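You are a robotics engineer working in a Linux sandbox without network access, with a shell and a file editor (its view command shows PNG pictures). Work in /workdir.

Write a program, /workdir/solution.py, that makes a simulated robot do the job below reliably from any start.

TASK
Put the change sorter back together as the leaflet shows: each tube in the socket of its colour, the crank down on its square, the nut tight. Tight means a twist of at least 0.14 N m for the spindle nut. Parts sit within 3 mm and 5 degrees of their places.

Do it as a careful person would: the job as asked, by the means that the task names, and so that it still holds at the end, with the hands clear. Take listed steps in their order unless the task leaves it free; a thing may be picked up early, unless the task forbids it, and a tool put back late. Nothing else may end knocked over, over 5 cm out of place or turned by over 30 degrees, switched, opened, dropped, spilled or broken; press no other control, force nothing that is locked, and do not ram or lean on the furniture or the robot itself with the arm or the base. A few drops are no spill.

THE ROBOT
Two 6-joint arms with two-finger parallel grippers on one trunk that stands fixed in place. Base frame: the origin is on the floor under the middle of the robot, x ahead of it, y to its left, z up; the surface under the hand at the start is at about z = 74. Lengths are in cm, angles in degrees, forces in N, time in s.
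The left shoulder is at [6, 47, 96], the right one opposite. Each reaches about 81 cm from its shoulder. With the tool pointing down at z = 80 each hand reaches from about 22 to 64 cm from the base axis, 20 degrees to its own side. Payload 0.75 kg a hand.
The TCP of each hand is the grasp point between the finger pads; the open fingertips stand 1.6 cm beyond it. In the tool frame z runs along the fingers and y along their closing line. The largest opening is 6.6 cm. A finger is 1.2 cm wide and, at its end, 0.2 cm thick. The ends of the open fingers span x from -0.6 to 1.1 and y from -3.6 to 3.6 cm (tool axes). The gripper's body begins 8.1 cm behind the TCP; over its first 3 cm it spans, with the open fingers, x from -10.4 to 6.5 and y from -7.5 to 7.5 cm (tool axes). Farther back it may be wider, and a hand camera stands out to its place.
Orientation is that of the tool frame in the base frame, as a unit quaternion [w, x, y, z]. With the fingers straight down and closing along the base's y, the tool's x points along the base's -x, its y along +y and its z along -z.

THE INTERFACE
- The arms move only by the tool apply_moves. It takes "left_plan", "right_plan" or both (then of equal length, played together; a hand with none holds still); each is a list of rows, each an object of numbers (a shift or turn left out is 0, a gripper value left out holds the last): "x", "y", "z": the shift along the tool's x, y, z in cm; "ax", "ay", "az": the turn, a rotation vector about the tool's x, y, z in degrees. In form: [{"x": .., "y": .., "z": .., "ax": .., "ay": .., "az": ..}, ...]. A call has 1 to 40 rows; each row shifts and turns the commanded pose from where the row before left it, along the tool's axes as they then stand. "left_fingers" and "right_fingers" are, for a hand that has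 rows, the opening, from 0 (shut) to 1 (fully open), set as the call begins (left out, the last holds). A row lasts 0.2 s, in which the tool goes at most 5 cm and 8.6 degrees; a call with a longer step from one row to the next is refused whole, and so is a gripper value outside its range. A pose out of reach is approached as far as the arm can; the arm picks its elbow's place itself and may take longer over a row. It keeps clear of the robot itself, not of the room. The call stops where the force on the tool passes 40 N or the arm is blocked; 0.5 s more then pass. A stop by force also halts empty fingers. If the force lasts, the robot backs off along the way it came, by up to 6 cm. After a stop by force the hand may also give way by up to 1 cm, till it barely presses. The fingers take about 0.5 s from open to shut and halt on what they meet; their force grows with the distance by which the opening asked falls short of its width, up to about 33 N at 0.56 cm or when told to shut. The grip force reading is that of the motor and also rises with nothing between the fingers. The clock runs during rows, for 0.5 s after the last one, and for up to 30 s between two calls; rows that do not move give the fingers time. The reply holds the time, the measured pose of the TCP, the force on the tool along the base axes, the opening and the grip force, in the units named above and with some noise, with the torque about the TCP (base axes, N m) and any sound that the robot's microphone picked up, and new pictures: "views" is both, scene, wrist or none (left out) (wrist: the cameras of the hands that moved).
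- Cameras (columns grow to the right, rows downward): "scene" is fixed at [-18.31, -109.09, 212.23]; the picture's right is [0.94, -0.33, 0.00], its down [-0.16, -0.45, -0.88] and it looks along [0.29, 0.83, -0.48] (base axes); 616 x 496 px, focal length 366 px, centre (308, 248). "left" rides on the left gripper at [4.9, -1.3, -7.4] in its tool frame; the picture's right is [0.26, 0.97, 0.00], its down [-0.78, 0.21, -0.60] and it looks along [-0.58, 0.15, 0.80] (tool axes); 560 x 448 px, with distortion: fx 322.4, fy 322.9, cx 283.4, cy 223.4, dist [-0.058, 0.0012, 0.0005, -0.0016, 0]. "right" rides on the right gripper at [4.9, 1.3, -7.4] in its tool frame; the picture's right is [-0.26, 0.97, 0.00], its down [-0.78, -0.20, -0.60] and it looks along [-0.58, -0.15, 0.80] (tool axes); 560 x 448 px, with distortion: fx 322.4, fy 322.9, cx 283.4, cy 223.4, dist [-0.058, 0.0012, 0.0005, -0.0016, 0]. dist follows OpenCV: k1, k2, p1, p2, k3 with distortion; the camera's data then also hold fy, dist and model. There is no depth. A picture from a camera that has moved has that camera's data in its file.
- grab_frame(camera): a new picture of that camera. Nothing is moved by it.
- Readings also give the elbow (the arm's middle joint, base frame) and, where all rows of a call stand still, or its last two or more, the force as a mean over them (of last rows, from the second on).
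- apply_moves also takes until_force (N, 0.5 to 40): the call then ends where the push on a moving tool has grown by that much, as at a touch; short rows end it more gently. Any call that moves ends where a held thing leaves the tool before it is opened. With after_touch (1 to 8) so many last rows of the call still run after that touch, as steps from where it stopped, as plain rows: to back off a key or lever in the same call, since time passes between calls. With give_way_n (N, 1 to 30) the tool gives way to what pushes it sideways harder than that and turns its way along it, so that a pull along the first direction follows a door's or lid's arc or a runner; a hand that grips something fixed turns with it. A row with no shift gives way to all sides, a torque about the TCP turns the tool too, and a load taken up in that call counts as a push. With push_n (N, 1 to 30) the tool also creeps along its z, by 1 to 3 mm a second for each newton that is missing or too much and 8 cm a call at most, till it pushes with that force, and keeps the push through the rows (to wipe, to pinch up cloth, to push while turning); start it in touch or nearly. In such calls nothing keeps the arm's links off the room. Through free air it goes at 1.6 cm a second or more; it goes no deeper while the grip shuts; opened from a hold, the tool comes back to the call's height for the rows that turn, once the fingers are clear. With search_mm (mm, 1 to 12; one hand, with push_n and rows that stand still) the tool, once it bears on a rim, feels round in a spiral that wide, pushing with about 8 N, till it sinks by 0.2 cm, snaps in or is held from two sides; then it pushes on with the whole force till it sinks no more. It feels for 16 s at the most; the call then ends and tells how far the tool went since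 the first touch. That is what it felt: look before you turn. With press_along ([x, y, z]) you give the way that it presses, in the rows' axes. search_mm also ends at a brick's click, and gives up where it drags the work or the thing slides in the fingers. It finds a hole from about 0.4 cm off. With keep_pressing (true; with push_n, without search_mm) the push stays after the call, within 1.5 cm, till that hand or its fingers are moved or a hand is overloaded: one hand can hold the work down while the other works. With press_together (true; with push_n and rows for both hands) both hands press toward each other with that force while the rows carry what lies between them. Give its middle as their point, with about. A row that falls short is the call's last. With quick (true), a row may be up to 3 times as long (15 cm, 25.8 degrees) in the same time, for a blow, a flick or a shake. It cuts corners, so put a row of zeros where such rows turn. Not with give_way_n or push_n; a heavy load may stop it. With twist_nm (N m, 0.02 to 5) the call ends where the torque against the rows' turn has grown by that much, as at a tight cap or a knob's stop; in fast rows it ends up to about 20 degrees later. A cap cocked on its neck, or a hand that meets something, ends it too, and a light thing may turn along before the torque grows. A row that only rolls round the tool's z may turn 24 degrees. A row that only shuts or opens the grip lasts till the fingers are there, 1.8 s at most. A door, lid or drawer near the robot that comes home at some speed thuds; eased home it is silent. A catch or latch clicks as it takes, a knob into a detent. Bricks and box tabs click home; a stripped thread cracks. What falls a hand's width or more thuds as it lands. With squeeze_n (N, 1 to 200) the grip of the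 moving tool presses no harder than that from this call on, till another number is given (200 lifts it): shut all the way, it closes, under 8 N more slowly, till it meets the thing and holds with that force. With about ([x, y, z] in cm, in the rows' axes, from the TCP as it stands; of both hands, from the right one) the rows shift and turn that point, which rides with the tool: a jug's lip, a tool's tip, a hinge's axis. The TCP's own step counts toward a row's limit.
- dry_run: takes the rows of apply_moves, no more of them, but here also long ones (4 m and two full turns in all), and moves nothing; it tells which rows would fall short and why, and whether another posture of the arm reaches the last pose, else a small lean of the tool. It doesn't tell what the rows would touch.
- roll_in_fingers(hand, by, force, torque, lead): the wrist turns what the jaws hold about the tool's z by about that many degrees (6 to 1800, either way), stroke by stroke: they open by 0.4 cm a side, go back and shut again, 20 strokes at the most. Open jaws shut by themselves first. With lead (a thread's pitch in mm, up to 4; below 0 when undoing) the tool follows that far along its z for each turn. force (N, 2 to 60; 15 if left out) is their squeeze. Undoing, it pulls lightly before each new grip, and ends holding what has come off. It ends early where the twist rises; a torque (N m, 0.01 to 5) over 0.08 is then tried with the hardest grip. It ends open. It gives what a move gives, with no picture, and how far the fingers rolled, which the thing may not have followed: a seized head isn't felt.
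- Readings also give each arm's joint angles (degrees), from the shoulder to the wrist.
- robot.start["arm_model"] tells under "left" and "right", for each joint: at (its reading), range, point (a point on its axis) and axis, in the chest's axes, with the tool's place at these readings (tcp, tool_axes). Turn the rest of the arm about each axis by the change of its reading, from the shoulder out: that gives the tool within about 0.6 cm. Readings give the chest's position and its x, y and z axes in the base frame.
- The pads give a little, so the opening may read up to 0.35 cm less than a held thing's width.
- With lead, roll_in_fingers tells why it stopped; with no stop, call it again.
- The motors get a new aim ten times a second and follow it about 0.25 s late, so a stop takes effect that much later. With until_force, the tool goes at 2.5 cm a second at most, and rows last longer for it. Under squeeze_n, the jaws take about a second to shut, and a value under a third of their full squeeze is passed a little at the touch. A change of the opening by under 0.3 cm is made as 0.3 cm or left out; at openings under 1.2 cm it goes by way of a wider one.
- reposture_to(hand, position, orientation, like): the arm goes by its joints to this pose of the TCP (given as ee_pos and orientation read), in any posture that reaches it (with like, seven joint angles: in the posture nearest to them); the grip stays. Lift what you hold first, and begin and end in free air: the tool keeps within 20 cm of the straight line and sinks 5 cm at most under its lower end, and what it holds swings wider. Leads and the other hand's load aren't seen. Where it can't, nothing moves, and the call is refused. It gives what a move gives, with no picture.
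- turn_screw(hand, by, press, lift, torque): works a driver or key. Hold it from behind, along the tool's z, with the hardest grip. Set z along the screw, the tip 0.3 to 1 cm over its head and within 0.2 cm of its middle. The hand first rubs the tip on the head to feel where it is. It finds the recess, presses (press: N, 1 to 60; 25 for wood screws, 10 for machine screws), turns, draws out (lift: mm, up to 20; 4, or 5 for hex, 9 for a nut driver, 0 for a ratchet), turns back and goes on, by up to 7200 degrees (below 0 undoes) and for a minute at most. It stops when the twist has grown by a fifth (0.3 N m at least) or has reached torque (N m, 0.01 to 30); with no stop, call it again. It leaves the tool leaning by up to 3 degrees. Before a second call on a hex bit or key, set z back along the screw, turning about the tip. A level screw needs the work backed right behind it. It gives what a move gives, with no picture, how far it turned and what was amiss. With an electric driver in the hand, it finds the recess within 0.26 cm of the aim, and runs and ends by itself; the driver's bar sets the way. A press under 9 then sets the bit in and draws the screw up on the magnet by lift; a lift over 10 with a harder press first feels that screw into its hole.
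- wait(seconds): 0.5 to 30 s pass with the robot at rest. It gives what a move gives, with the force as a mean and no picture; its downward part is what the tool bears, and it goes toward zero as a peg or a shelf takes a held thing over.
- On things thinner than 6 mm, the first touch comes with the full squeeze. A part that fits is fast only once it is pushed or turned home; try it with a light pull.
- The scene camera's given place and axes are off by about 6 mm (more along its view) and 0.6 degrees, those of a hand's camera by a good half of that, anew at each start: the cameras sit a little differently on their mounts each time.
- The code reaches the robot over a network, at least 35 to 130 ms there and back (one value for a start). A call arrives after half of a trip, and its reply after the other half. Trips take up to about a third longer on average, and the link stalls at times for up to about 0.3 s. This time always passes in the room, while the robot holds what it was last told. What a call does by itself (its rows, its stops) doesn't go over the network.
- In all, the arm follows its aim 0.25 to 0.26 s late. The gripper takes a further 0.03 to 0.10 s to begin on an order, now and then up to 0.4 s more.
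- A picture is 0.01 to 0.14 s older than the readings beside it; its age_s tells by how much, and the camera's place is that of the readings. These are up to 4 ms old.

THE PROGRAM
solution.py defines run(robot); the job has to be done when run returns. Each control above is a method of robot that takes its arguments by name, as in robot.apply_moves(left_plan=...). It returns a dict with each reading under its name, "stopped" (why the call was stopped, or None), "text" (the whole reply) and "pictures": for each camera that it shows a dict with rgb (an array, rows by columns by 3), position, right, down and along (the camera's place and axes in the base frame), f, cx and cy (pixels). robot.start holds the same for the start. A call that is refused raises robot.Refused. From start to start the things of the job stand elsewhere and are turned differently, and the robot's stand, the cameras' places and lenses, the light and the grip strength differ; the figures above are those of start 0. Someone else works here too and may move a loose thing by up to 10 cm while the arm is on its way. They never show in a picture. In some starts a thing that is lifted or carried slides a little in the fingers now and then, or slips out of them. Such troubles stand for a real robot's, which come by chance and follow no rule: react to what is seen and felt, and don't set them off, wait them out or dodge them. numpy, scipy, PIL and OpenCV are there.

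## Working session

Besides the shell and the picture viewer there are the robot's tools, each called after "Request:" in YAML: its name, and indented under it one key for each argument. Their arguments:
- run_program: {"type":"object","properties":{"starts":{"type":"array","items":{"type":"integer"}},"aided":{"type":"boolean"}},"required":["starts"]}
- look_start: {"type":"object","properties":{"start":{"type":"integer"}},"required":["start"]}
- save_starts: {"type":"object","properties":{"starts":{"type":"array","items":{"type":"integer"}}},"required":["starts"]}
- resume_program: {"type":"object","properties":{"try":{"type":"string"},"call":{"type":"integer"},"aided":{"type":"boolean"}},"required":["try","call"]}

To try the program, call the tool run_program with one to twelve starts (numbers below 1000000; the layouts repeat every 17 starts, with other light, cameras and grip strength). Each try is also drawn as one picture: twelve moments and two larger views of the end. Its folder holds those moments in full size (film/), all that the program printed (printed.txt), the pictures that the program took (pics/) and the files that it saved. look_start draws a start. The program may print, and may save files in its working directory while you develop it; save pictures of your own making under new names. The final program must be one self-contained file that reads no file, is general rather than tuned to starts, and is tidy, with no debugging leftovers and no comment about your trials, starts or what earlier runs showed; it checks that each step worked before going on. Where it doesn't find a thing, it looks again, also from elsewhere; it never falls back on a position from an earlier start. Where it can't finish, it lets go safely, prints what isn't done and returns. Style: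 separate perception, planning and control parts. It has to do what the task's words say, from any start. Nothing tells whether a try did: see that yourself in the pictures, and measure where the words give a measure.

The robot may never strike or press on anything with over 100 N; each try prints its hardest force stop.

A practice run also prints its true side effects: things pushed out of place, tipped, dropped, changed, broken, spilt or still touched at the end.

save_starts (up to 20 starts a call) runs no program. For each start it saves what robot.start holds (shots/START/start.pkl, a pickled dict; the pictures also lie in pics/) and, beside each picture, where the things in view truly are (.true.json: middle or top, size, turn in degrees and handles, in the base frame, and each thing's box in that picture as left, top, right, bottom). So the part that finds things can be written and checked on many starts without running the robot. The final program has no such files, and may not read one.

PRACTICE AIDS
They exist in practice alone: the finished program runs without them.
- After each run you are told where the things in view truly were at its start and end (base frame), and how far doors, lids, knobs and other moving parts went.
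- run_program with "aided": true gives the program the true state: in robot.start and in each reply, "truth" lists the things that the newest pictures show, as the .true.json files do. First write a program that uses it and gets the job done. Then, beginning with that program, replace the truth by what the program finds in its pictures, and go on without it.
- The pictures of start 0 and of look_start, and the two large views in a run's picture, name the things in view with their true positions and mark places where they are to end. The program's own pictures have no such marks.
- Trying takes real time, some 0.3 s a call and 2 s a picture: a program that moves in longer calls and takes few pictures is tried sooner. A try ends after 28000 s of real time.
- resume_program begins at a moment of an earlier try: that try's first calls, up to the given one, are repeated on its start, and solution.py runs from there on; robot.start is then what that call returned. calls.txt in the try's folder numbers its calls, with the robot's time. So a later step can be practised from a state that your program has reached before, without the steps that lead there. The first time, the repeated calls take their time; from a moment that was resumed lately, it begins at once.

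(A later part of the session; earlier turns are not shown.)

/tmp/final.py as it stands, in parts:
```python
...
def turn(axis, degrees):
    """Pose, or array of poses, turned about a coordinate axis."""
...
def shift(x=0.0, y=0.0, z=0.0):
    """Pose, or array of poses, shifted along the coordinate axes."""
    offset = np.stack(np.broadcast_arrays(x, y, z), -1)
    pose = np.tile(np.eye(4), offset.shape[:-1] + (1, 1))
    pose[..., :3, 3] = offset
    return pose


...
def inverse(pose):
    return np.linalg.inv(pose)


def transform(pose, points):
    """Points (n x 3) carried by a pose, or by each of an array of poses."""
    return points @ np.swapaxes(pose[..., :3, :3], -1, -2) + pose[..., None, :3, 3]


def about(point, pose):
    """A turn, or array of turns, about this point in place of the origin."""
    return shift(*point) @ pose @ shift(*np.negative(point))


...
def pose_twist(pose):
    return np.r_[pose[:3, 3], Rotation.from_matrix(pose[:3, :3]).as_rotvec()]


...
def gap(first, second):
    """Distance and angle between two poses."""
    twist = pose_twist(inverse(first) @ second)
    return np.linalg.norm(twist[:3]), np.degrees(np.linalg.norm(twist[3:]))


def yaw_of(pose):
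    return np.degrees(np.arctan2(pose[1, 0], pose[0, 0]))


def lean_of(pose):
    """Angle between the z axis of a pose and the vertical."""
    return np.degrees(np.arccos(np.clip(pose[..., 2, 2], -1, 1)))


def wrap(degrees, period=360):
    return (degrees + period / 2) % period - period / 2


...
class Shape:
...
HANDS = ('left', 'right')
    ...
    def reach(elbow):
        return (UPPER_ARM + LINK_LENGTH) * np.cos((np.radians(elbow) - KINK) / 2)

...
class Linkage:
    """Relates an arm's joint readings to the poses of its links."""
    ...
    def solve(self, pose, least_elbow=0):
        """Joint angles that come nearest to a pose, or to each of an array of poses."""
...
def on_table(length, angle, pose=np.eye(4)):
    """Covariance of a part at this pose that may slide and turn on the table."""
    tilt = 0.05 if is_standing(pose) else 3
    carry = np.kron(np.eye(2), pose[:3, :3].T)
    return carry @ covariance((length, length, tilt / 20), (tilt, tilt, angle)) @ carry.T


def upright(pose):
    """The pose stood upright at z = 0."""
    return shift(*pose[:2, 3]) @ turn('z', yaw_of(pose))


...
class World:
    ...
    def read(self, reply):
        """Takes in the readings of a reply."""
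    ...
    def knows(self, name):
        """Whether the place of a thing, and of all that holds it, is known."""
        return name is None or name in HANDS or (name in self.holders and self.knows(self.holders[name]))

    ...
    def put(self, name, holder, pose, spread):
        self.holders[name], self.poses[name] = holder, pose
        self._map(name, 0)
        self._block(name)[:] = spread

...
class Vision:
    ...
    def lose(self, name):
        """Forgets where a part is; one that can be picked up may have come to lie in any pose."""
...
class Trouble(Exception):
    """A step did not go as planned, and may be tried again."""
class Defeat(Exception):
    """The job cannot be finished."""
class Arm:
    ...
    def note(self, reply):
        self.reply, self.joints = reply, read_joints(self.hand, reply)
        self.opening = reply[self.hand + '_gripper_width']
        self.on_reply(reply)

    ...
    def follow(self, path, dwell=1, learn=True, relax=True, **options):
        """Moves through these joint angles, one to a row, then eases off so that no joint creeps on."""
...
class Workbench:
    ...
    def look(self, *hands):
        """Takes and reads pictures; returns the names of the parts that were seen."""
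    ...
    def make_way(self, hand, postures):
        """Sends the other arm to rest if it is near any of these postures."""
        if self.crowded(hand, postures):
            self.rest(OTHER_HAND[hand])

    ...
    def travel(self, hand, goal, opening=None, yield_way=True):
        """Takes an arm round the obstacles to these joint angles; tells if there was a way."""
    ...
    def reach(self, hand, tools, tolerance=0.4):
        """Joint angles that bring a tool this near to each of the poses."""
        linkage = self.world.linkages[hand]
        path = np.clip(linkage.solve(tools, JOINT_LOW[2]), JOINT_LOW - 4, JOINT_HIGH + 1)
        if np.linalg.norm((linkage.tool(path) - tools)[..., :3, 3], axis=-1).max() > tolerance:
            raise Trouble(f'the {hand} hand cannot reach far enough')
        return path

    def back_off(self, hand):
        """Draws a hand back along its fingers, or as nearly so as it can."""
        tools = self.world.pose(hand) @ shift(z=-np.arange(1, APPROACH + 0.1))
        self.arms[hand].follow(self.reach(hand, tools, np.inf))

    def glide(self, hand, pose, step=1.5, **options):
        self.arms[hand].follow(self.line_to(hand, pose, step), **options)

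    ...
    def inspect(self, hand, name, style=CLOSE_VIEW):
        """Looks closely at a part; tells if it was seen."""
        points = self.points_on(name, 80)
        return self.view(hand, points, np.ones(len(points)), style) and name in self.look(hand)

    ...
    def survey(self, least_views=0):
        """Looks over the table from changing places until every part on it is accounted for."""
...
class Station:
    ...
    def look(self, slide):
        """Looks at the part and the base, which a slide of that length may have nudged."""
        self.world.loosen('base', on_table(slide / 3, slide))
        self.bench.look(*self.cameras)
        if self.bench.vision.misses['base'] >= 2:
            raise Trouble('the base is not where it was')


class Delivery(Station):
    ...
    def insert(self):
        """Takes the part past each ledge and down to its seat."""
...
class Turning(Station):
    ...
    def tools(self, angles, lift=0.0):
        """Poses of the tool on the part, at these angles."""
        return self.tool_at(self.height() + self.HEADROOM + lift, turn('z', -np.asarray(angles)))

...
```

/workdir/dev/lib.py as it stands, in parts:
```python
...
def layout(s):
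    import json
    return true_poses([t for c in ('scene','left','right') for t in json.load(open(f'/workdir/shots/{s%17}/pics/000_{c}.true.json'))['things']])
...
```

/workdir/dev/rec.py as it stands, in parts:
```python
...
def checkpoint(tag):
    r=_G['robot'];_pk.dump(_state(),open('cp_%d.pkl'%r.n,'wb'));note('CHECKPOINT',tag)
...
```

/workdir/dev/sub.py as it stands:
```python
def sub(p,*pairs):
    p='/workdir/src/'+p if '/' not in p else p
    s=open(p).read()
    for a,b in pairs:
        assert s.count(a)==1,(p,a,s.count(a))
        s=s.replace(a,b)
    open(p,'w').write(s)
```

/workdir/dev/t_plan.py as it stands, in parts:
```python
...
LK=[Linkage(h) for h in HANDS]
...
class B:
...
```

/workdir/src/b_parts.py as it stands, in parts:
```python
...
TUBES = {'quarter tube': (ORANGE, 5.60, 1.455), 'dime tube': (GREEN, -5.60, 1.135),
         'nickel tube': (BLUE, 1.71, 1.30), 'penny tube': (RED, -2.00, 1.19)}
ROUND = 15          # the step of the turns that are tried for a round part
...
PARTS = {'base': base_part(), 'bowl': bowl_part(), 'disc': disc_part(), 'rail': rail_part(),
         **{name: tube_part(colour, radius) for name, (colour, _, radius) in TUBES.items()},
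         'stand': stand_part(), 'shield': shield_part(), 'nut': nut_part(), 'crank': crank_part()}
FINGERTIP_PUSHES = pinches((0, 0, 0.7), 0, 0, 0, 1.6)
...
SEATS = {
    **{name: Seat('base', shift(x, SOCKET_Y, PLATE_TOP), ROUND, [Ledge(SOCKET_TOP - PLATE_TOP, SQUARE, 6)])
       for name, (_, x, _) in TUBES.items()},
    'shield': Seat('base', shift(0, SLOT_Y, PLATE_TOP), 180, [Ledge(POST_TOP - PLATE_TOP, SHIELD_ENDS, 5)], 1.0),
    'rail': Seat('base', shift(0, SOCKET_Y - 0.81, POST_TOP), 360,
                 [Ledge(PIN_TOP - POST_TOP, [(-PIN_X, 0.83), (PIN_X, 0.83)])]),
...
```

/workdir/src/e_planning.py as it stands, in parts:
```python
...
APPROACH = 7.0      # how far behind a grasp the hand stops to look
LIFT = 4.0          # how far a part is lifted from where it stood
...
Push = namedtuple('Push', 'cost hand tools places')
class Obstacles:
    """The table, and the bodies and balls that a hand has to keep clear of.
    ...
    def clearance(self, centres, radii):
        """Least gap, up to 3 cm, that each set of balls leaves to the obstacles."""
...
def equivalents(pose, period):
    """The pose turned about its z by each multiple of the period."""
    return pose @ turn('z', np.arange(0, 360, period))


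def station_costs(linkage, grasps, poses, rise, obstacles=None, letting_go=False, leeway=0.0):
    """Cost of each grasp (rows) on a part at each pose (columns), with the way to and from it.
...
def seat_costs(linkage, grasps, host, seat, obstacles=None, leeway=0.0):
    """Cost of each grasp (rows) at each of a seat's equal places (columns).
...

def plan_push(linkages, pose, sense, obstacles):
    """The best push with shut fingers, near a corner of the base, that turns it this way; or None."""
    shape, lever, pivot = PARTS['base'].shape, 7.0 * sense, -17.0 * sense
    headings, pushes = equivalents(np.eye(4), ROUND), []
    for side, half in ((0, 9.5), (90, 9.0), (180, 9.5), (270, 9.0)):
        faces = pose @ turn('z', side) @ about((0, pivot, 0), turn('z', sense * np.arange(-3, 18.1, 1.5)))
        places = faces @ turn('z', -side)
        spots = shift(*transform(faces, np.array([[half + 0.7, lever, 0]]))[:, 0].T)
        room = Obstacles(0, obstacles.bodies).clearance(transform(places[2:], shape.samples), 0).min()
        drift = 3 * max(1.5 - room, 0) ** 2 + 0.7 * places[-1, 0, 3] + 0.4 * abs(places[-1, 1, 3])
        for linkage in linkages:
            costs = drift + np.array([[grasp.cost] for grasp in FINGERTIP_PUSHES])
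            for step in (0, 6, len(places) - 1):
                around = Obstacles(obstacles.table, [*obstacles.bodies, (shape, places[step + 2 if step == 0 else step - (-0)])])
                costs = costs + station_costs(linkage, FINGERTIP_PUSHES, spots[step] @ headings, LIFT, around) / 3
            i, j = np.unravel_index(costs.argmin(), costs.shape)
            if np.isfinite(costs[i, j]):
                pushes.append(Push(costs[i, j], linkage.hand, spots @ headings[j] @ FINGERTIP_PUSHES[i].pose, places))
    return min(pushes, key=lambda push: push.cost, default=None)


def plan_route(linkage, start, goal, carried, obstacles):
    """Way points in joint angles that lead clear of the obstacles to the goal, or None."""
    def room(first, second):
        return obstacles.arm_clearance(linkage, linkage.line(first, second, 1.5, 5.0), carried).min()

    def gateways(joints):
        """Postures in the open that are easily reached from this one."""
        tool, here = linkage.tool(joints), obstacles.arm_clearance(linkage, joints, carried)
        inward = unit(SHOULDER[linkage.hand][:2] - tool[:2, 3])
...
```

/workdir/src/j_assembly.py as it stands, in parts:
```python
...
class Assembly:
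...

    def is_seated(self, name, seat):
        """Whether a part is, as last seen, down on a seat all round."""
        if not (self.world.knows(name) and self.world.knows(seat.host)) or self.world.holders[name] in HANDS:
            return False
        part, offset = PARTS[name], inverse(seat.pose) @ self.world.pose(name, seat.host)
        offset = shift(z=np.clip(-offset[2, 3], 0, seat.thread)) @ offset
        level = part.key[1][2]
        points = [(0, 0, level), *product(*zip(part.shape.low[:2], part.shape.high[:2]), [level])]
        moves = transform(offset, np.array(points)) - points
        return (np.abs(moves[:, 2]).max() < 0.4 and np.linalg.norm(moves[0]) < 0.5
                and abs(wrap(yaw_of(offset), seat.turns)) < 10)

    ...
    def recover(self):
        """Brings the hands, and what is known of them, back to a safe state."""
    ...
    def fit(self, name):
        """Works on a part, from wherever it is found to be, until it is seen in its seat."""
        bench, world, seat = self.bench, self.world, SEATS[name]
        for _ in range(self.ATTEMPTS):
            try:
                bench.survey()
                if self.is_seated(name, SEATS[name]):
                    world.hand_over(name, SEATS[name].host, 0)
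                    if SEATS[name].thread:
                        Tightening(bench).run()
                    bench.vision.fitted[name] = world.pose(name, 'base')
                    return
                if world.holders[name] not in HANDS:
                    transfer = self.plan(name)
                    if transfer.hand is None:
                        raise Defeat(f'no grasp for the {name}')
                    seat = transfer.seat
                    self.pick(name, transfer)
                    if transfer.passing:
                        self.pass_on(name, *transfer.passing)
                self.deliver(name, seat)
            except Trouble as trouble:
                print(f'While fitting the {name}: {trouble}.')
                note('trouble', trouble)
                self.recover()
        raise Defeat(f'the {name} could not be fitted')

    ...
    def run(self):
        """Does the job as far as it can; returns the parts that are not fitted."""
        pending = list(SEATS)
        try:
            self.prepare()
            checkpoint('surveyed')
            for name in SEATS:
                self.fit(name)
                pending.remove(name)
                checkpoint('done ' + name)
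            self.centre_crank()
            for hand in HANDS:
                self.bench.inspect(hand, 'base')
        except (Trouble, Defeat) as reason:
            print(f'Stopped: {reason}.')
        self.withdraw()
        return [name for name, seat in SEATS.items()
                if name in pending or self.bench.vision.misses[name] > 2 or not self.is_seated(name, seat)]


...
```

```bash
cd /workdir; cat dev/mk.sh dev/e22.py dev/lib.py dev/t_syn.py dev/t_plan.py dev/t_map.py dev/rec.py dev/final.py dev/sub.py
```

```text
#!/bin/sh
cd /workdir; cat src/*.py dev/rec.py $1 > solution.py; python3 -c "import ast;ast.parse(open('solution.py').read())"
# dev: full job with made-up drops for start numbers 100..299; goes on after a tube, shield or rail fails
import re as _re
_S=int(_re.search(r'start(\d+)',_os.getcwd()).group(1))
_rng=np.random.default_rng(_S);_drops={};_skip=set()
if 100<=_S<300:
    for _n in SEATS:
        if _rng.random()<(0.35 if 'tube' in _n else 0.65):
            _u=_rng.random();_drops[_n]=5 if _u<.3 else 7+int(_rng.integers(4,12)) if _u<.9 else 7+int(_rng.integers(12,25))
_send0=Arm._send
def _send(self,rows,**o):
    held=_G['job'].bench.held(self.hand) if 'job' in _G else []
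    if held and held[0] in _drops and len(rows)>3:
        name=held[0];d=_drops[name]
        if d>=len(rows): _drops[name]-=len(rows)
        else:
            del _drops[name]
            _send0(self,rows[:max(d,1)],**o)
            self.note(self.robot.apply_moves(**{self.hand+'_plan':[{}],self.hand+'_fingers':min((self.opening+1.0)/6.6,1)}))
            self.take_over();self.shut();note('DROP',name,_G['job'].world.pose(name)[:3,3],self.opening)
            raise Trouble('made-up drop')
    _send0(self,rows,**o)
Arm._send=_send
_missing0=Workbench.missing
Workbench.missing=lambda s:[n for n in _missing0(s) if n not in _skip]
_fit0=Assembly.fit
def _fit(self,name):
    try: _fit0(self,name)
    except Defeat as e:
        note('DEFEAT',name,e)
        if not (100<=_S<300) or name in('bowl','disc','crank','nut'): raise
        _skip.add(name);self.bench.vision.searches.pop(name,None);self.bench.vision.last_poses.pop(name,None)
Assembly.fit=_fit
RESUME={332:('038_start332',307,['nut'],[])}
def run(robot):
    try:
        if robot.start['clock']>5:
            r,n,todo,lost=RESUME[_S];_drops.clear()
            j=begin(robot,(r,n));j.bench.vision.searches={}
            for a in j.bench.arms.values(): a.take_over()
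            j.recover()
            try:
                for n in todo: j.fit(n);checkpoint('done '+n)
                j.bench.vision.fitted['crank']=j.bench.vision.fitted['crank']@turn('z',30);j.centre_crank()
            except (Trouble,Defeat) as e: note('TROUBLE',e)
            j.withdraw()
        else:
            j=begin(robot);note('drops',_drops);note('UNDONE',j.run())
    except Exception: note(_tb.format_exc())
"""dev: loads the src modules into one namespace"""
import os;os.environ['OMP_NUM_THREADS']=os.environ['OPENBLAS_NUM_THREADS']='1'
import glob,sys,time,pickle
sys.path.insert(0,'/workdir/dev')
for _f in sorted(glob.glob('/workdir/src/*.py')): exec(compile(open(_f).read(),_f,'exec'))
np.set_printoptions(precision=2,suppress=True,linewidth=200)
TRUE={'change sorter base':'base','front shield':'shield','coin rail':'rail','hopper bowl':'bowl','pocket disc':'disc','hand crank':'crank','spindle nut':'nut','shield stand':'stand'}
def true_poses(things):
    out={}
    for t in things:
        n=TRUE.get(t['name'],t['name']);T=shift(*t['centre'][:2],t['foot_top_z'][0])@turn('z',t['yaw'])
        out[n]=T@{'bowl':shift(y=0.45),'crank':shift(x=-0.88)}.get(n,shift())
    if 'shield' in out and 'stand' not in out: out['stand']=out['shield']@shift(z=-.4)
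    return out
def layout(s):
    import json
    return true_poses([t for c in ('scene','left','right') for t in json.load(open(f'/workdir/shots/{s%17}/pics/000_{c}.true.json'))['things']])
def records(run):
    d=run if os.path.isdir(str(run)) else glob.glob('/workdir/runs/%s*'%run)[0]
    out=[]
    with open(d+'/rec.pkl','rb') as f:
        while True:
            try: x=pickle.load(f)
            except (EOFError,pickle.UnpicklingError): break
            if x[0]!='note' and x[2].get('pictures'):
                for v in x[2]['pictures'].values(): v['rgb']=cv2.imdecode(v['rgb'],1)
            out.append(x)
    return out
def montage(ims,cols,path='/workdir/v/a.png',scale=1,labels=None):
    ims=[cv2.resize(i,None,fx=scale,fy=scale,interpolation=cv2.INTER_AREA if scale<1 else cv2.INTER_CUBIC) for i in ims]
    h=max(i.shape[0] for i in ims);w=max(i.shape[1] for i in ims);out=np.zeros((h*-(-len(ims)//cols),w*cols,3),np.uint8)
    for k,i in enumerate(ims):
        y,x=k//cols*h,k%cols*w;out[y:y+i.shape[0],x:x+i.shape[1]]=i[:,:,::-1]
        cv2.putText(out,str(k if labels is None else labels[k]),(x+2,y+14),0,0.5,(0,255,255),1)
    cv2.imwrite(path,out)
def views(run):
    """(hand, reply) of each wrist picture"""
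    return [(h,x[2]) for x in records(run) if x[0]!='note' and x[2].get('pictures') for h in x[2]['pictures'] if h!='scene']
def overlay(pic,items,scale=2):
    im=np.clip(pic.image*135,0,255).astype(np.uint8);im=cv2.resize(im,None,fx=scale,fy=scale,interpolation=cv2.INTER_CUBIC)
    for k,(sh,T) in enumerate(items):
        t=trace(sh,T,pic,[x for j,x in enumerate(items) if j!=k])
        for p,w in zip(t.pixels,t.weights): cv2.circle(im,tuple(np.round(((p+0.5)*scale-0.5)*16).astype(int)),10,(255,255,0) if w>.5 else (255,0,255),-1,cv2.LINE_AA,4)
    return im
def overlay_world(world,pic,scale=2): return overlay(pic,[(PARTS[n].shape,world.pose(n,pic.hand+' camera')) for n in world.parts()],scale)
def plot(series,w=560,h=300,title=''):
    """series: list of (x,y,colour)"""
    X=np.concatenate([s[0] for s in series]);Y=np.concatenate([s[1] for s in series]);im=np.full((h,w,3),255,np.uint8)
    x0,x1,y0,y1=X.min(),X.max()+1e-9,Y.min(),Y.max()+1e-9
    for x,y,c in series:
        P=np.c_[(np.array(x)-x0)/(x1-x0)*(w-20)+10,h-10-(np.array(y)-y0)/(y1-y0)*(h-30)].astype(np.int32)
        cv2.polylines(im,[P],False,c,1)
        for p in P: cv2.circle(im,tuple(map(int,p)),2,c,-1)
    cv2.putText(im,'%s x %.2f..%.2f y %.2f..%.2f'%(title,x0,x1,y0,y1),(30,14),0,.45,(0,0,0),1);return im
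def load_job(run,n=None):
    """job as it was after the look at call n (or the last), and that look's pictures"""
    R=records(run);G={'Workbench':type('W',(),{'look':0}),'np':np}
    looks=[(i,x[2]) for i,x in enumerate(R) if x[0]=='note' and x[1]=='look' and (n is None or x[2]['n']<=n)];i,L=looks[-1]
    src=open('/workdir/dev/rec.py').read();src=src[src.index('def _restore'):src.index('def checkpoint')];exec(src,globals())
    reply=[x for x in R[:i] if x[0]=='apply_moves'][-1][2]
    class Rb: start=reply
    j=_restore(Rb,L['state']);pics=[j.bench.vision.develop(h,reply['pictures'][h]) for h in HANDS if h in reply['pictures']];j.bench.pictures=pics
    return j,pics
def note(*a): print(*[np.r_[x[:3],np.degrees(x[3:])] if isinstance(x,np.ndarray) and x.shape==(6,) else x for x in a])
def checkpoint(*a): pass
from t_plan import *
# usage: t_syn.py seeds... : the planner on made-up layouts, mixed from the known ones
L=[layout(s) for s in range(17)]
def make(seed):
    rng=np.random.default_rng(seed);W={}
    for n in ['base','stand','rail','bowl','disc','crank','nut',*TUBES]:
        for k in range(3000):
            T=L[rng.integers(17)][n];yaw=yaw_of(T)+rng.uniform(-15,15)
            if n not in('base','stand','rail') or (n!='stand' and rng.random()<.3): yaw=rng.uniform(0,360)
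            T=shift(*(T[:2,3]+rng.uniform(-3,3,2)),74)@turn('z',yaw);P=transform(T,PARTS[n].shape.samples)
            bodies=[(PARTS[m].shape,U) for m,U in W.items()]+[(Workbench.LEAFLET,shift(z=74))]
            if P[:,0].min()>20 and Obstacles(0,bodies).clearance(P*[1,1,0]+[0,0,74.4],0)>2.5: W[n]=T;break
        else: return make(seed+100000)
    W['shield']=W['stand']@STAND_SEAT.pose
    return W
if __name__=='__main__':
  for s in map(int,sys.argv[1:]):
    W=make(s);b=B();b.world.W=W;b.front=min(transform(T,PARTS[n].shape.samples)[:,0].min() for n,T in W.items());job=Assembly(b)
    line='%2d (%.0f %.0f %.0f) f%.0f '%(s,*W['base'][:2,3],yaw_of(W['base']),b.front);t0=time.time()
    for n,seat in SEATS.items():
        tag=''
        for k in range(4):
            p=job.plan(n)
            if p.hand is None or p.seat.host!='table': break
            tag+='R%s(%.0f,%.0f) '%(p.hand[0],*p.seat.pose[:2,3]);W[n]=shift(z=74)@p.seat.pose
        was=W[n]
        tg=equivalents(W[seat.host]@seat.pose,seat.turns);W[n]=tg[0 if p.hand is None or p.passing or p.seat.host=='table' else seat_costs(Linkage(p.hand),[p.grasp],W[seat.host],p.seat,b.obstacles([n]))[0].argmin()]
        if p.hand is None or p.seat.host=='table': line+='| %s(%.0f,%.0f,%.0f) %sNONE!!! '%(n[:3],*was[:2,3],yaw_of(was),tag);continue
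        line+='| %s %s%s%s %.0f '%(n[:3],tag,p.hand[0],'P' if p.passing else '',p.cost)
    print(line,'%.0fs'%(time.time()-t0),flush=True)
from lib import *
# usage: t_plan.py shift seeds... : the planner on the layouts, the base moved by up to shift
LK=[Linkage(h) for h in HANDS]
class Wd:
    linkages=dict(zip(HANDS,LK))
    def pose(s,n): return s.W[n]
class B:
    random=np.random.default_rng(0);world=Wd()
    def obstacles(s,without): return Obstacles(74,[(PARTS[k].shape,T) for k,T in s.world.W.items() if k not in without]+[(Workbench.LEAFLET,shift(z=74)),(PLINTH,np.eye(4))],None,s.front)
def setup(s,mv):
    W=layout(s);W.pop('leaflet',None);rng=np.random.default_rng(s);b=B();b.world.W=W
    b.front=min(transform(T,PARTS[n].shape.samples)[:,0].min() for n,T in W.items())
    for _ in range(200 if mv else 0):
        a=rng.uniform(0,7);r=rng.uniform(.6,1)*mv;T=shift(r*np.cos(a),r*np.sin(a))@W['base']@turn('z',rng.uniform(-10,10));P=transform(T,PARTS['base'].shape.samples)
        if Obstacles(0,b.obstacles(['base']).bodies).clearance(P,0)>1 and P[:,0].min()>b.front-2: W['base']=T;break
    return b,W,Assembly(b)
if __name__=='__main__':
  mv=float(sys.argv[1])
  for s in map(int,sys.argv[2:]):
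    b,W,job=setup(s,mv);line='%2d (%.0f %.0f) f%.0f '%(s,*W['base'][:2,3],b.front);t0=time.time()
    for n,seat in SEATS.items():
        tag=''
        for k in range(4):
            p=job.plan(n)
            if p.hand is None or p.seat.host!='table': break
            tag+='R%s(%.0f,%.0f) '%(p.hand[0],*p.seat.pose[:2,3]);W[n]=shift(z=74)@p.seat.pose
        tg=equivalents(W[seat.host]@seat.pose,seat.turns);W[n]=tg[0 if p.hand is None or p.passing or p.seat.host=='table' else seat_costs(Linkage(p.hand),[p.grasp],W[seat.host],p.seat,b.obstacles([n]))[0].argmin()]
        if p.hand is None or p.seat.host=='table': line+='| %s %sNONE!!! '%(n[:3],tag);continue
        line+='| %s %s%s%s %.0f '%(n[:3],tag,p.hand[0],'P' if p.passing else '',p.cost)
    print(line,'%.0fs'%(time.time()-t0),flush=True)
from lib import *
LK=[Linkage(h) for h in HANDS]
def costs(T):
    W={'base':T};out=[]
    for n,seat in SEATS.items():
        ob=Obstacles(74,[(PARTS[k].shape,U) for k,U in W.items()])
        c=[(seat_costs(L,PARTS[n].grasps,W[seat.host],seat,ob)[0].min(1)+[g.cost for g in PARTS[n].grasps]).min() for L in LK]
        out.append(min(c));W[n]=W[seat.host]@seat.pose
    return np.array(out)
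if __name__=='__main__':
  for x,y in eval(sys.argv[1]):
    for yaw in eval(sys.argv[2]):
        t=time.time();print(x,y,yaw,costs(shift(x,y,74)@turn('z',yaw)).round(),'%.0fs'%(time.time()-t),flush=True)

# ---- dev only: recorder, checkpoints
import pickle as _pk, time as _tm, os as _os, glob as _gl, traceback as _tb, copy as _cp
np.set_printoptions(precision=2,suppress=True,linewidth=200)
class Rec:
    def __init__(s,robot):
        s._r=robot;s.Refused=robot.Refused;s.start=robot.start;s.n=0;s.f=open('rec.pkl','wb');s.t0=_tm.time();s._put('start',{},robot.start)
    def _put(s,name,kw,r):
        r=dict(r);s.clock=r.get('clock',0);s.last=r
        if r.get('pictures'): r['pictures']={k:{**v,'rgb':cv2.imencode('.png',v['rgb'],[cv2.IMWRITE_PNG_COMPRESSION,1])[1]} for k,v in r['pictures'].items()}
        _pk.dump((name,kw,r,_tm.time()-s.t0),s.f);s.f.flush()
    def note(s,tag,x): _pk.dump(('note',tag,x,_tm.time()-s.t0),s.f);s.f.flush()
    def __getattr__(s,name):
        def call(**kw):
            s.n+=1;r=getattr(s._r,name)(**kw);s._put(name,kw,r);return r
        return call
_G={}
def _fmt(x):
    if isinstance(x,np.ndarray) and x.shape==(6,): return '[%.2f %.2f %.2f | %.1f %.1f %.1f]'%(*x[:3],*np.degrees(x[3:]))
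    return '%.2f'%x if isinstance(x,float) else str(x)
def note(*a):
    r=_G['robot'];open('log.txt','a').write('%3d %4.0f '%(r.n,r.clock)+' '.join(map(_fmt,a))+'\n')
def _plain(o,skip=()):
    return {k:v for k,v in o.__dict__.items() if k not in skip}
def _state():
    j=_G['job'];b=j.bench;w=b.world
    return dict(world=_plain(w,['linkages']),errors={h:w.linkages[h].errors for h in HANDS},vision=_plain(b.vision,['world','lenses','log','searches']),
      lenses={h:_plain(b.vision.lenses[h]) for h in HANDS},arms={h:_plain(b.arms[h],['robot','on_reply','nominal','reply']) for h in HANDS},
      bench=_plain(b,['robot','world','vision','arms','pictures']),job=_plain(j,['bench','world']))
def _restore(robot,S):
    class R0: pass
    r0=R0();r0.start=dict(robot.start);r0.start['pictures']={h:dict(f=1,cx=1,cy=1,rgb=np.zeros((2,2,3))) for h in HANDS}
    b=Workbench(r0);j=Assembly(b);b.robot=robot;w=b.world;w.__dict__.update(S['world']);b.vision.__dict__.update(S['vision']);b.__dict__.update(S['bench']);j.__dict__.update(S['job'])
    for h in HANDS: w.linkages[h].errors=S['errors'][h];b.vision.lenses[h].__dict__.update(S['lenses'][h]);b.arms[h].__dict__.update(S['arms'][h]);b.arms[h].robot=robot
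    if isinstance(b.vision.fitted,set): b.vision.fitted={n:w.pose(n,'base') for n in b.vision.fitted}
    return j
def checkpoint(tag):
    r=_G['robot'];_pk.dump(_state(),open('cp_%d.pkl'%r.n,'wb'));note('CHECKPOINT',tag)
_look0=Workbench.look
def _look(self,*hands):
    self.vision.log=[];r=_look0(self,*hands);rb=_G['robot'];w=self.world
    rb.note('look',dict(n=rb.n,state=_state(),log=[(h,n,tuple(s)) for h,n,s in self.vision.log]))
    open('looks.txt','a').write('%3d '%rb.n+' '.join('%s:%s %.2f/%.2f/%.2f%s'%(h[0],n[:4],s.shown,s.edges,s.colours,'' if is_good(s) else '!') for h,n,s in self.vision.log)+'\n')
    return r
Workbench.look=_look
def begin(robot,resume=None):
    robot=_G['robot']=Rec(robot)
    if resume:
        robot.n=resume[1];j=_restore(robot,_pk.load(open(_gl.glob('/workdir/runs/%s*'%resume[0])[0]+'/cp_%d.pkl'%resume[1],'rb')))
    else: j=Assembly(Workbench(robot))
    _G['job']=j;return j
"""builds the final solution.py: src without the dev notes"""
import glob,re,ast,sys
s=''.join(open(f).read() for f in sorted(glob.glob('/workdir/src/*.py')))
s=re.sub(r'(?m)^\s*(note|checkpoint)\(.*\)\n','',s) if False else ''.join(l for l in s.splitlines(True) if not re.match(r'\s*(note\(|checkpoint\(|self\.log\b)',l))
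s=re.sub(r"except Trouble as trouble:\n(?!\s*print)","except Trouble:\n",s)
s=re.sub(r'\n\n+(# =+\n# )',r'\n\n\n\1',s)
ast.parse(s);open(sys.argv[1] if sys.argv[1:] else '/workdir/solution.py','w').write(s)
def sub(p,*pairs):
    p='/workdir/src/'+p if '/' not in p else p
    s=open(p).read()
    for a,b in pairs:
        assert s.count(a)==1,(p,a,s.count(a))
        s=s.replace(a,b)
    open(p,'w').write(s)
```

```bash
cd /workdir/dev; python3 - <<'E'
from lib import *
for s in range(17):
    W=layout(s);print(s,'base',W['base'][:2,3].round(),round(yaw_of(W['base'])),'stand',W['stand'][:2,3].round(),round(yaw_of(W['stand'])),'tubes',[tuple(W[n][:2,3].round().astype(int).tolist()) for n in TUBES])
E
ls /workdir/runs/035_start70; cat /workdir/runs/035_start70/*.txt | grep -i -E "side|turn" | head
```

```text
0 base [37. 13.] 97 stand [57. 43.] -85 tubes [(66, 27), (38, 54), (30, 29), (38, 27)]
1 base [54. -0.] -6 stand [69. 21.] -74 tubes [(34, 3), (38, 35), (51, 20), (47, 42)]
2 base [40. -5.] -173 stand [53. 23.] -108 tubes [(38, 10), (31, 28), (21, 17), (49, 8)]
3 base [52.  6.] -96 stand [59. 30.] -99 tubes [(33, 4), (39, 19), (29, 38), (34, 28)]
4 base [46.  1.] -173 stand [59. 29.] -61 tubes [(34, 15), (36, 36), (36, 31), (30, -3)]
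5 base [47. -5.] -90 stand [46. 19.] -110 tubes [(45, 42), (42, 8), (30, 0), (33, -7)]
6 base [57.  0.] -90 stand [62. 25.] -102 tubes [(44, 8), (43, -10), (80, 31), (50, 38)]
7 base [46.  2.] -86 stand [62. 27.] -64 tubes [(51, 44), (30, 31), (32, 22), (51, 30)]
8 base [57. -4.] -112 stand [68. 18.] -95 tubes [(61, 26), (42, 19), (33, 23), (50, 37)]
9 base [49.  2.] -45 stand [55. 28.] -90 tubes [(29, 6), (62, 19), (28, 18), (31, 13)]
10 base [50. -0.] -86 stand [54. 21.] -84 tubes [(36, 23), (36, 6), (37, 11), (41, -16)]
11 base [54.  3.] -105 stand [72. 24.] -110 tubes [(43, 33), (38, 28), (40, 21), (36, 4)]
12 base [55. 12.] -112 stand [66. 37.] -115 tubes [(38, 15), (34, 40), (35, 31), (36, 26)]
13 base [45.  5.] -84 stand [57. 30.] -103 tubes [(59, 6), (49, 19), (33, 33), (38, 32)]
14 base [55. -3.] -95 stand [63. 18.] -97 tubes [(32, 13), (53, 44), (39, 9), (36, 40)]
15 base [51.  4.] -86 stand [61. 33.] -80 tubes [(52, 32), (29, 33), (34, 43), (30, 28)]
16 base [52.  4.] 173 stand [51. 35.] -108 tubes [(31, 11), (60, 21), (35, 18), (53, 22)]
calls.txt
cp_106.pkl
cp_121.pkl
cp_133.pkl
cp_147.pkl
cp_155.pkl
cp_17.pkl
cp_185.pkl
cp_201.pkl
cp_214.pkl
cp_230.pkl
cp_244.pkl
cp_252.pkl
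cp_279.pkl
cp_31.pkl
cp_39.pkl
cp_438.pkl
cp_483.pkl
cp_53.pkl
cp_578.pkl
cp_61.pkl
cp_75.pkl
cp_83.pkl
cp_98.pkl
film.png
final_state.pkl
log.txt
looks.txt
printed.txt
solution.py
```

```bash
cd /workdir/dev; python3 - <<'E'
from sub import sub
s=open('/workdir/src/e_planning.py').read()
a=s.index('def plan_push');b=s.index('def plan_route')
new='''def has_seats_in_reach(linkages, pose, obstacles):
    """Whether the tubes and the shield can be set, without strain, into a base at this pose."""
    bodies = [*obstacles.bodies, (PARTS['base'].shape, pose)]
    for name in (*TUBES, 'shield'):
        around = Obstacles(obstacles.table, bodies)
        if all(seat_costs(linkage, PARTS[name].grasps, pose, SEATS[name], around)[0].min() > 9 for linkage in linkages):
            return False
        bodies.append((PARTS[name].shape, pose @ SEATS[name].pose))
    return True


def plan_push(linkages, pose, sense, obstacles):
    """The best push with shut fingers, near a corner of the base, that turns it this way; or None."""
    shape, lever, pivot = PARTS['base'].shape, 7.0 * sense, -17.0 * sense
    angles, headings, pushes = np.arange(-3, 21.1, 1.5), equivalents(np.eye(4), ROUND), []
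    for side, half in ((0, 9.5), (90, 9.0), (180, 9.5), (270, 9.0)):
        faces = pose @ turn('z', side) @ about((0, pivot, 0), turn('z', sense * angles))
        places = np.where(angles[:, None, None] > 0, faces @ turn('z', -side), pose)
        spots = shift(*transform(faces, np.array([[half + 1.0, lever, 0]]))[:, 0].T)
        room = Obstacles(0, obstacles.bodies).clearance(transform(places, shape.samples), 0).min()
        drift = 3 * max(1.5 - room, 0) ** 2 + 0.7 * places[-1, 0, 3] + 0.4 * abs(places[-1, 1, 3])
        for linkage in linkages:
            costs = drift + np.array([[grasp.cost] for grasp in FINGERTIP_PUSHES])
            for spot, place in zip(spots[::8], places[::8]):
                around = Obstacles(obstacles.table, [*obstacles.bodies, (shape, place)])
                costs = costs + station_costs(linkage, FINGERTIP_PUSHES, spot @ headings, LIFT, around) / 3
            i, j = np.unravel_index(costs.argmin(), costs.shape)
            if np.isfinite(costs[i, j]):
                pushes.append(Push(costs[i, j], linkage.hand, spots @ headings[j] @ FINGERTIP_PUSHES[i].pose, places))
    return min(pushes, key=lambda push: push.cost, default=None)


'''
open('/workdir/src/e_planning.py','w').write(s[:a]+new+s[b:])
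sub('j_assembly.py',
('''    def is_seated(self, name, seat):''','''    def push(self, push):
        """Turns the base a little with the shut fingers of a hand."""
        bench, world, hand = self.bench, self.world, push.hand
        path = bench.reach(hand, push.tools)
        bench.make_way(hand, path)
        if not bench.travel(hand, world.linkages[hand].solve(push.tools[0] @ shift(z=-APPROACH)), 0):
            raise Trouble('no way to the base')
        if 'base' not in bench.look(hand) or gap(world.pose('base'), push.places[0])[0] > 0.8:
            raise Trouble('the base is not where it was')
        bench.glide(hand, push.tools[0])
        bench.arms[hand].follow(bench.reach(hand, push.tools), learn=False)
        reached = np.linalg.norm((push.tools - world.pose(hand))[:, :3, 3], axis=1).argmin()
        note('pushed', hand, reached, len(push.tools), push.cost, bench.arms[hand].reply[hand + '_force'])
        world.put('base', 'table', upright(push.places[reached]), on_table(1.2, 5))
        bench.arms[hand].follow(path[max(reached - 3, 0):][::-1], learn=False)
        bench.back_off(hand)
        if not bench.inspect(hand, 'base'):
            bench.vision.lose('base')
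        note('base', world.knows('base') and pose_twist(inverse(push.places[reached]) @ world.pose('base')))

    def face_base(self):
        """Pushes the base round for as long as it faces away with its seats out of reach."""
        bench, linkages = self.bench, self.world.linkages.values()
        for _ in range(10):
            try:
                bench.survey()
                pose, obstacles = self.world.pose('base'), bench.obstacles(without=['base'])
                aside = wrap(yaw_of(pose) - 90)
                note('facing', pose[:2, 3], yaw_of(pose))
                if abs(aside) > 75 or has_seats_in_reach(linkages, pose, obstacles):
                    return
                push = plan_push(linkages, pose, np.copysign(1, aside), obstacles)
                if push is None:
                    return
                self.push(push)
            except Trouble as trouble:
                print(f'While turning the base: {trouble}.')
                self.recover()

    def is_seated(self, name, seat):'''),
('''                        raise Defeat(f'no grasp for the {name}')
''','''                        bench.inspect('left' if world.pose(name)[1, 3] > 0 else 'right', name)
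                        raise Trouble('there is no grasp for it')
'''),
('''            checkpoint('surveyed')
''','''            checkpoint('surveyed')
            self.face_base()
'''))
E
cat > t_push.py <<'E'
from t_syn import *
# usage: t_push.py layout yaw [x y]: ideal pushes
def go(W):
    b=B();b.world.W=W;b.front=20;line=''
    for k in range(8):
        T=W['base'];ob=b.obstacles(['base']);aside=wrap(yaw_of(T)-90);t=time.time()
        ok=has_seats_in_reach(LK,T,ob);line+='(%.0f %.0f %.0f)'%(*T[:2,3],yaw_of(T))
        if abs(aside)>75 or ok: line+=' ok' if ok else ' END';break
        p=plan_push(LK,T,np.copysign(1,aside),ob)
        if p is None: line+=' NONE';break
        room=Obstacles(0,ob.bodies).clearance(transform(p.places,PARTS['base'].shape.samples),0).min()
        line+=' %s lean%.0f room%.1f c%.0f %.0fs > '%(p.hand[0],180-lean_of(p.tools[0]),room,p.cost-.7*p.places[-1,0,3],time.time()-t);W['base']=p.places[-4]
    return line
if __name__=='__main__':
  for s in map(int,sys.argv[2:]):
    W=layout(s);W.pop('leaflet',None)
    if sys.argv[1]!='-': W['base']=shift(*W['base'][:3,3])@turn('z',float(sys.argv[1]))
    print(s,go(W),flush=True)
E
(python3 t_push.py - 0 1 2 4 9 16; python3 t_push.py 80 1 3 4 5 6 8) > /tmp/a.txt 2>&1 & python3 t_push.py 105 7 9 10 11 12 13 14 15 16 > /tmp/b.txt 2>&1; wait; cat /tmp/a.txt /tmp/b.txt
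```

```text
0 (37 13 97) ok
1 (54 -0 -6) ok
2 (40 -5 -173) ok
4 (46 1 -173) ok
9 (49 2 -45) ok
16 (52 4 173) ok
1 (54 -0 80) r lean20 room1.2 c4 5s > (56 4 63) r lean30 room-1.9 c41 4s > (58 8 47) r lean50 room-1.0 c32 4s > (55 12 30) l lean25 room-1.0 c24 5s > (57 8 14) END
3 (52 6 80) r lean25 room0.2 c12 6s > (54 11 63) l lean20 room-0.8 c25 5s > (57 15 47) l lean10 room-3.4 c80 5s > (61 18 30) l lean10 room-5.4 c152 4s > (65 20 14) END
4 (46 1 80) l lean40 room2.1 c6 9s > (45 -4 63) ok
5 (47 -5 80) r lean20 room-0.8 c18 8s > (48 -0 63) r lean30 room-0.9 c23 7s > (44 2 47) ok
6 (57 0 80) r lean20 room-1.2 c28 3s > (58 5 63) NONE
8 (57 -4 80) r lean20 room-1.0 c21 4s > (58 0 63) r lean25 room-4.5 c113 3s > (61 4 47) r lean45 room-3.6 c86 2s > (58 8 30) r lean40 room-0.6 c22 4s > (56 13 14) END
7 (46 2 105) l lean40 room2.3 c4 9s > (42 0 122) r lean40 room0.2 c11 12s > (38 4 138) ok
9 (49 2 105) r lean20 room2.4 c4 7s > (54 4 122) l lean20 room-0.7 c17 5s > (57 0 138) r lean25 room-3.6 c83 4s > (61 -3 154) r lean25 room-6.5 c196 2s > (65 -4 171) END
10 (50 -0 105) l lean20 room-0.2 c14 7s > (52 -5 122) r lean20 room-0.2 c15 6s > (56 -9 138) r lean20 room-2.5 c54 5s > (60 -11 154) r lean10 room-5.4 c150 4s > (64 -13 171) END
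11 (54 3 105) l lean10 room0.8 c5 5s > (56 -2 122) l lean40 room-0.2 c17 4s > (52 -5 138) l lean35 room-0.3 c17 7s > (49 -9 154) l lean25 room-0.2 c18 8s > (48 -14 171) ok
12 (55 12 105) l lean20 room-0.4 c15 5s > (57 7 122) l lean20 room-3.6 c80 4s > (60 4 138) l lean40 room-2.6 c55 3s > (57 -0 154) l lean30 room-0.4 c16 5s > (56 -5 171) ok
13 (45 5 105) l lean20 room1.7 c2 11s > (47 0 122) l lean20 room-0.2 c12 10s > (50 -3 138) l lean25 room-0.2 c15 8s > (48 -7 154) l lean25 room-0.2 c17 9s > (46 -12 171) ok
14 (55 -3 105) l lean25 room-0.4 c17 4s > (57 -7 122) r lean25 room-3.6 c84 4s > (60 -11 138) r lean20 room-6.9 c218 3s > (64 -14 154) r lean10 room-9.7 c385 2s > (69 -15 171) END
15 (51 4 105) r lean25 room0.7 c6 6s > (55 6 122) l lean20 room-2.0 c39 4s > (58 2 138) r lean30 room-5.3 c143 3s > (62 -0 154) l lean35 room-4.5 c113 2s > (61 -5 171) END
16 (52 4 105) l lean10 room-0.2 c11 6s > (54 0 122) l lean25 room-0.9 c21 5s > (57 -4 138) r lean25 room-4.0 c95 4s > (61 -6 154) l lean40 room-3.1 c72 3s > (60 -11 171) END
```

```bash
cd /workdir/dev; python3 t_map.py "[(46,2),(50,-4)]" "range(45,151,15)" > /tmp/a.txt & python3 t_map.py "[(52,6),(56,0)]" "range(45,151,15)" > /tmp/b.txt; wait; cat /tmp/a.txt /tmp/b.txt
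```

```text
46 2 45 [ 7.  1.  4.  5.  3.  2.  1.  2.  2. 12.] 9s
46 2 60 [ 9.  2.  7.  6.  3.  2.  1.  2.  2. 12.] 9s
46 2 75 [ 6.  2. inf  9.  4.  3.  1.  2.  3. 12.] 8s
46 2 90 [ 2.  4. inf inf  6.  4.  1.  2.  3. 12.] 8s
46 2 105 [ 1.  9. 11. inf  5.  3.  1.  2.  3. 12.] 8s
46 2 120 [ 1.  6. 11. inf  3.  2.  2.  2.  3. 13.] 8s
46 2 135 [ 1.  4. 11. inf  3.  1.  2.  2.  3. 13.] 7s
46 2 150 [ 1.  4.  5.  8.  2.  1.  2.  2.  3. 13.] 8s
50 -4 45 [ 7.  1.  4.  5.  2.  2.  2.  2.  3. 14.] 6s
50 -4 60 [ 9.  1.  7.  6.  3.  2.  2.  2.  3. 13.] 6s
50 -4 75 [inf  2. inf  9.  4.  3.  2.  2.  3. 13.] 6s
50 -4 90 [13.  4. inf inf  8.  6.  2.  2.  3. 13.] 6s
50 -4 105 [ 5.  9. inf inf  7.  5.  2.  2.  3. 13.] 6s
50 -4 120 [ 3. inf 12. inf  6.  3.  2.  2.  3. 13.] 6s
50 -4 135 [ 2.  7. 11. inf  5.  3.  2.  2.  3. 13.] 7s
50 -4 150 [ 2.  5. 12. inf  4.  2.  2.  2.  3. 13.] 7s
52 6 45 [inf  3.  8.  7.  5.  3.  2.  2.  3. 13.] 6s
52 6 60 [inf  5. inf 15.  6.  4.  2.  2.  3. 13.] 5s
52 6 75 [inf  7. inf inf 10.  7.  2.  2.  3. 13.] 5s
52 6 90 [ 5. inf inf inf 10.  7.  2.  2.  3. 13.] 5s
52 6 105 [ 2. inf 15. inf  6.  4.  2.  2.  3. 13.] 5s
52 6 120 [ 1. 11. 11. inf  4.  2.  2.  2.  3. 13.] 6s
52 6 135 [ 1.  5. 11. inf  4.  2.  2.  2.  3. 14.] 7s
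52 6 150 [ 1.  4. 11. 15.  3.  2.  2.  2.  3. 14.] 6s
56 0 45 [inf  3.  8.  7.  5.  3.  3.  3.  4. 19.] 4s
56 0 60 [inf  4. inf 18.  6.  4.  3.  3.  4. 19.] 4s
56 0 75 [inf  7. inf inf 11.  7.  3.  3.  5. 19.] 3s
56 0 90 [inf inf inf inf inf inf  3.  3.  6. 18.] 3s
56 0 105 [ 7. inf inf inf 14.  7.  3.  3.  5. 18.] 3s
56 0 120 [ 4. inf inf inf  7.  4.  3.  3.  4. 18.] 4s
56 0 135 [ 3. inf 11. inf  5.  3.  3.  3.  4. 19.] 4s
56 0 150 [ 2.  7. 11. inf  5.  3.  3.  3.  4. 19.] 4s
```

```bash
cd /workdir/dev; cat > t_tmp.py <<'E'
from lib import *
from itertools import permutations
LK=[Linkage(h) for h in HANDS]
def c1(T,n,others,slide=0):
    ob=Obstacles(74,[(PARTS['base'].shape,T)]+[(PARTS[k].shape,T@SEATS[k].pose) for k in others])
    return min((seat_costs(L,PARTS[n].grasps,T,SEATS[n]._replace(slide=slide),ob)[0].min(1)+[g.cost for g in PARTS[n].grasps]).min() for L in LK)
for x,y in eval(sys.argv[1]):
  for yaw in range(45,151,15):
    T=shift(x,y,74)@turn('z',yaw)
    print(x,y,yaw,np.array([c1(T,n,[]) for n in TUBES]).round(),np.array([c1(T,n,[m for m in TUBES if m!=n]) for n in TUBES]).round(),np.array([c1(T,n,[],.7) for n in TUBES]).round(),flush=True)
E
python3 t_tmp.py "[(46,2),(50,-4)]"  > /tmp/a.txt & python3 t_tmp.py "[(52,6),(56,0)]" > /tmp/b.txt; wait; cat /tmp/a.txt /tmp/b.txt
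```

```text
46 2 45 [7. 1. 4. 2.] [8. 1. 9. 5.] [5. 1. 3. 2.]
46 2 60 [9. 2. 6. 4.] [14.  2. inf  6.] [8. 1. 5. 4.]
46 2 75 [ 6.  2. inf  6.] [ 6.  2. inf  9.] [ 4.  2. 14.  6.]
46 2 90 [ 2.  4. inf inf] [ 2.  4. inf inf] [ 2.  3. 11. 10.]
46 2 105 [1. 9. 6. 7.] [ 1.  9. 11. inf] [1. 5. 5. 7.]
46 2 120 [1. 6. 3. 5.] [ 1. 10. 11. inf] [1. 5. 3. 5.]
46 2 135 [1. 4. 2. 3.] [ 1.  5. 11. inf] [1. 3. 2. 3.]
46 2 150 [1. 4. 1. 2.] [1. 4. 5. 8.] [1. 3. 1. 2.]
50 -4 45 [7. 1. 4. 2.] [7. 1. 8. 5.] [5. 1. 3. 2.]
50 -4 60 [9. 1. 6. 4.] [14.  1. inf  6.] [8. 1. 6. 4.]
50 -4 75 [inf  2. inf  7.] [inf  2. inf  9.] [14.  2. inf  6.]
50 -4 90 [13.  4. inf inf] [13.  4. inf inf] [ 7.  3. 15. 11.]
50 -4 105 [ 5.  9. inf inf] [ 5.  9. inf inf] [ 3.  5. 12. inf]
50 -4 120 [ 3. inf  7. 13.] [ 3. inf 12. inf] [ 2.  7.  6. 11.]
50 -4 135 [2. 7. 5. 6.] [ 2. 15. 11. inf] [2. 7. 4. 5.]
50 -4 150 [2. 5. 3. 4.] [ 2. 11. 12. inf] [1. 5. 3. 4.]
52 6 45 [inf  3.  7.  5.] [inf  3. inf  7.] [inf  2.  7.  5.]
52 6 60 [inf  5. inf 11.] [inf  5. inf 15.] [inf  3. inf  8.]
52 6 75 [inf  7. inf inf] [inf  7. inf inf] [ 8.  5. inf 12.]
52 6 90 [ 5. inf inf inf] [ 5. inf inf inf] [ 3. 10. 13. inf]
52 6 105 [ 2. inf 10. inf] [ 2. inf 15. inf] [ 2. inf 10. inf]
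52 6 120 [ 1. 11.  5.  6.] [ 1. 19. 11. inf] [1. 9. 5. 6.]
52 6 135 [1. 5. 3. 4.] [ 1.  9. 11. inf] [1. 4. 3. 4.]
52 6 150 [1. 4. 2. 3.] [ 1.  5. 11. 15.] [1. 3. 2. 3.]
56 0 45 [inf  3.  7.  5.] [inf  3. inf  7.] [inf  2.  7.  5.]
56 0 60 [inf  4. inf 15.] [inf  4. inf 18.] [inf  2. inf  8.]
56 0 75 [inf  7. inf inf] [inf  7. inf inf] [inf  5. inf 12.]
56 0 90 [inf inf inf inf] [inf inf inf inf] [11. 11. inf inf]
56 0 105 [ 7. inf inf inf] [ 7. inf inf inf] [ 5. inf 13. inf]
56 0 120 [ 4. inf 16. inf] [ 4. inf inf inf] [ 2. inf 11. inf]
56 0 135 [ 3. inf  6.  7.] [ 3. inf 11. inf] [ 2. inf  6.  7.]
56 0 150 [2. 7. 4. 5.] [ 2. 13. 11. inf] [2. 6. 3. 5.]
```

```bash
cd /workdir/dev; cat > t_tab.py <<'E'
from lib import *
LK=[Linkage(h) for h in HANDS]
def c1(T,n,others):
    ob=Obstacles(74,[(PARTS['base'].shape,T)]+[(PARTS[k].shape,T@SEATS[k].pose) for k in others])
    return min((seat_costs(L,PARTS[n].grasps,T,SEATS[n],ob)[0].min(1)+[g.cost for g in PARTS[n].grasps]).min() for L in LK)
def strain(T):
    left=list(TUBES);worst=c1(T,'shield',left);order=[]
    while left:
        c={n:c1(T,n,[m for m in left if m!=n]) for n in left};n=min(c,key=c.get);worst=max(worst,c[n]);left.remove(n);order.insert(0,n[0])
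    return worst,''.join(order)
if __name__=='__main__':
  for x,y in eval(sys.argv[1]):
    t=time.time();print(x,y,' '.join('%3.0f %s'%strain(shift(x,y,74)@turn('z',yaw)) for yaw in range(30,151,15)),'%.0fs'%(time.time()-t),flush=True)
E
timeout 570 python3 t_tab.py "[(x,y) for x in (42,50,58) for y in (-8,0,8)]"  > /tmp/a.txt & timeout 570 python3 t_tab.py "[(x,y) for x in (46,54,38) for y in (-8,0,8)]" > /tmp/b.txt; wait; cat /tmp/a.txt /tmp/b.txt | sort -n
```

```text
38 -8   2 npqd   2 npqd   2 npqd   2 npqd   4 npqd   4 npqd   3 pnqd   3 pndq   3 pndq 104s
38 0   3 nqpd   5 qnpd   4 qnpd   4 npqd   5 npdq   4 pndq   4 dpnq   3 dpnq   3 dpnq 101s
42 -8   2 npqd   2 npqd   2 nqpd   4 nqpd   7 npqd   7 npqd   6 pndq   4 pdnq   4 dpnq 85s
42 0   5 qnpd   5 qnpd   6 qnpd   6 npqd   8 npdq   6 pndq   5 dpnq   4 dpnq   3 dpnq 69s
42 8   4 qnpd   4 nqpd   7 npqd   7 pndq   6 pndq   3 pndq   2 pndq   2 pndq   2 pndq 88s
46 -8   3 nqpd   4 qnpd   6 qnpd   8 qnpd inf nqpd inf pnqd   8 pndq   7 dpnq   5 dpnq 64s
46 0   6 qnpd   6 qnpd   8 qnpd   8 nqpd inf pnqd   8 pdnq   6 dpnq   5 dpnq   4 dpnq 61s
46 8   7 qnpd   8 qnpd   8 nqpd inf pndq inf pdnq   6 dpnq   4 dpnq   4 dpnq   3 dpnq 57s
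50 -8   5 qnpd   6 qnpd   8 qnpd inf qnpd inf pnqd inf pnqd inf pdnq inf dpnq   6 dpnq 50s
50 0   6 qnpd   7 qnpd inf qnpd inf nqpd inf pnqd inf pndq inf dpnq   6 dpnq   5 dpnq 50s
50 8   8 qnpd inf qnpd inf nqpd inf pndq inf pndq inf dpnq   6 dpnq   4 dpnq   4 dpnq 50s
54 -8   6 qnpd   7 qnpd inf qnpd inf pnqd inf pnqd inf pndq inf pndq inf pdnq  17 dpnq 38s
54 0   7 qnpd  13 qnpd inf nqpd inf pnqd inf pndq inf pndq inf pdnq  13 dpnq   6 dpnq 34s
54 8  17 qnpd inf nqpd inf pnqd inf pndq inf pndq inf pndq inf dpnq   6 dpnq   4 dpnq 36s
58 -8   7 qnpd  14 qnpd inf nqpd inf pnqd inf pndq inf pndq inf pndq inf pndq inf dpnq 23s
58 0   9 qnpd inf qnpd inf pnqd inf pndq inf pndq inf pndq inf pndq inf dpnq   8 dpnq 20s
58 8 inf qnpd inf pnqd inf pndq inf pndq inf pndq inf pndq inf pdnq  13 dpnq   6 dpnq 25s
```

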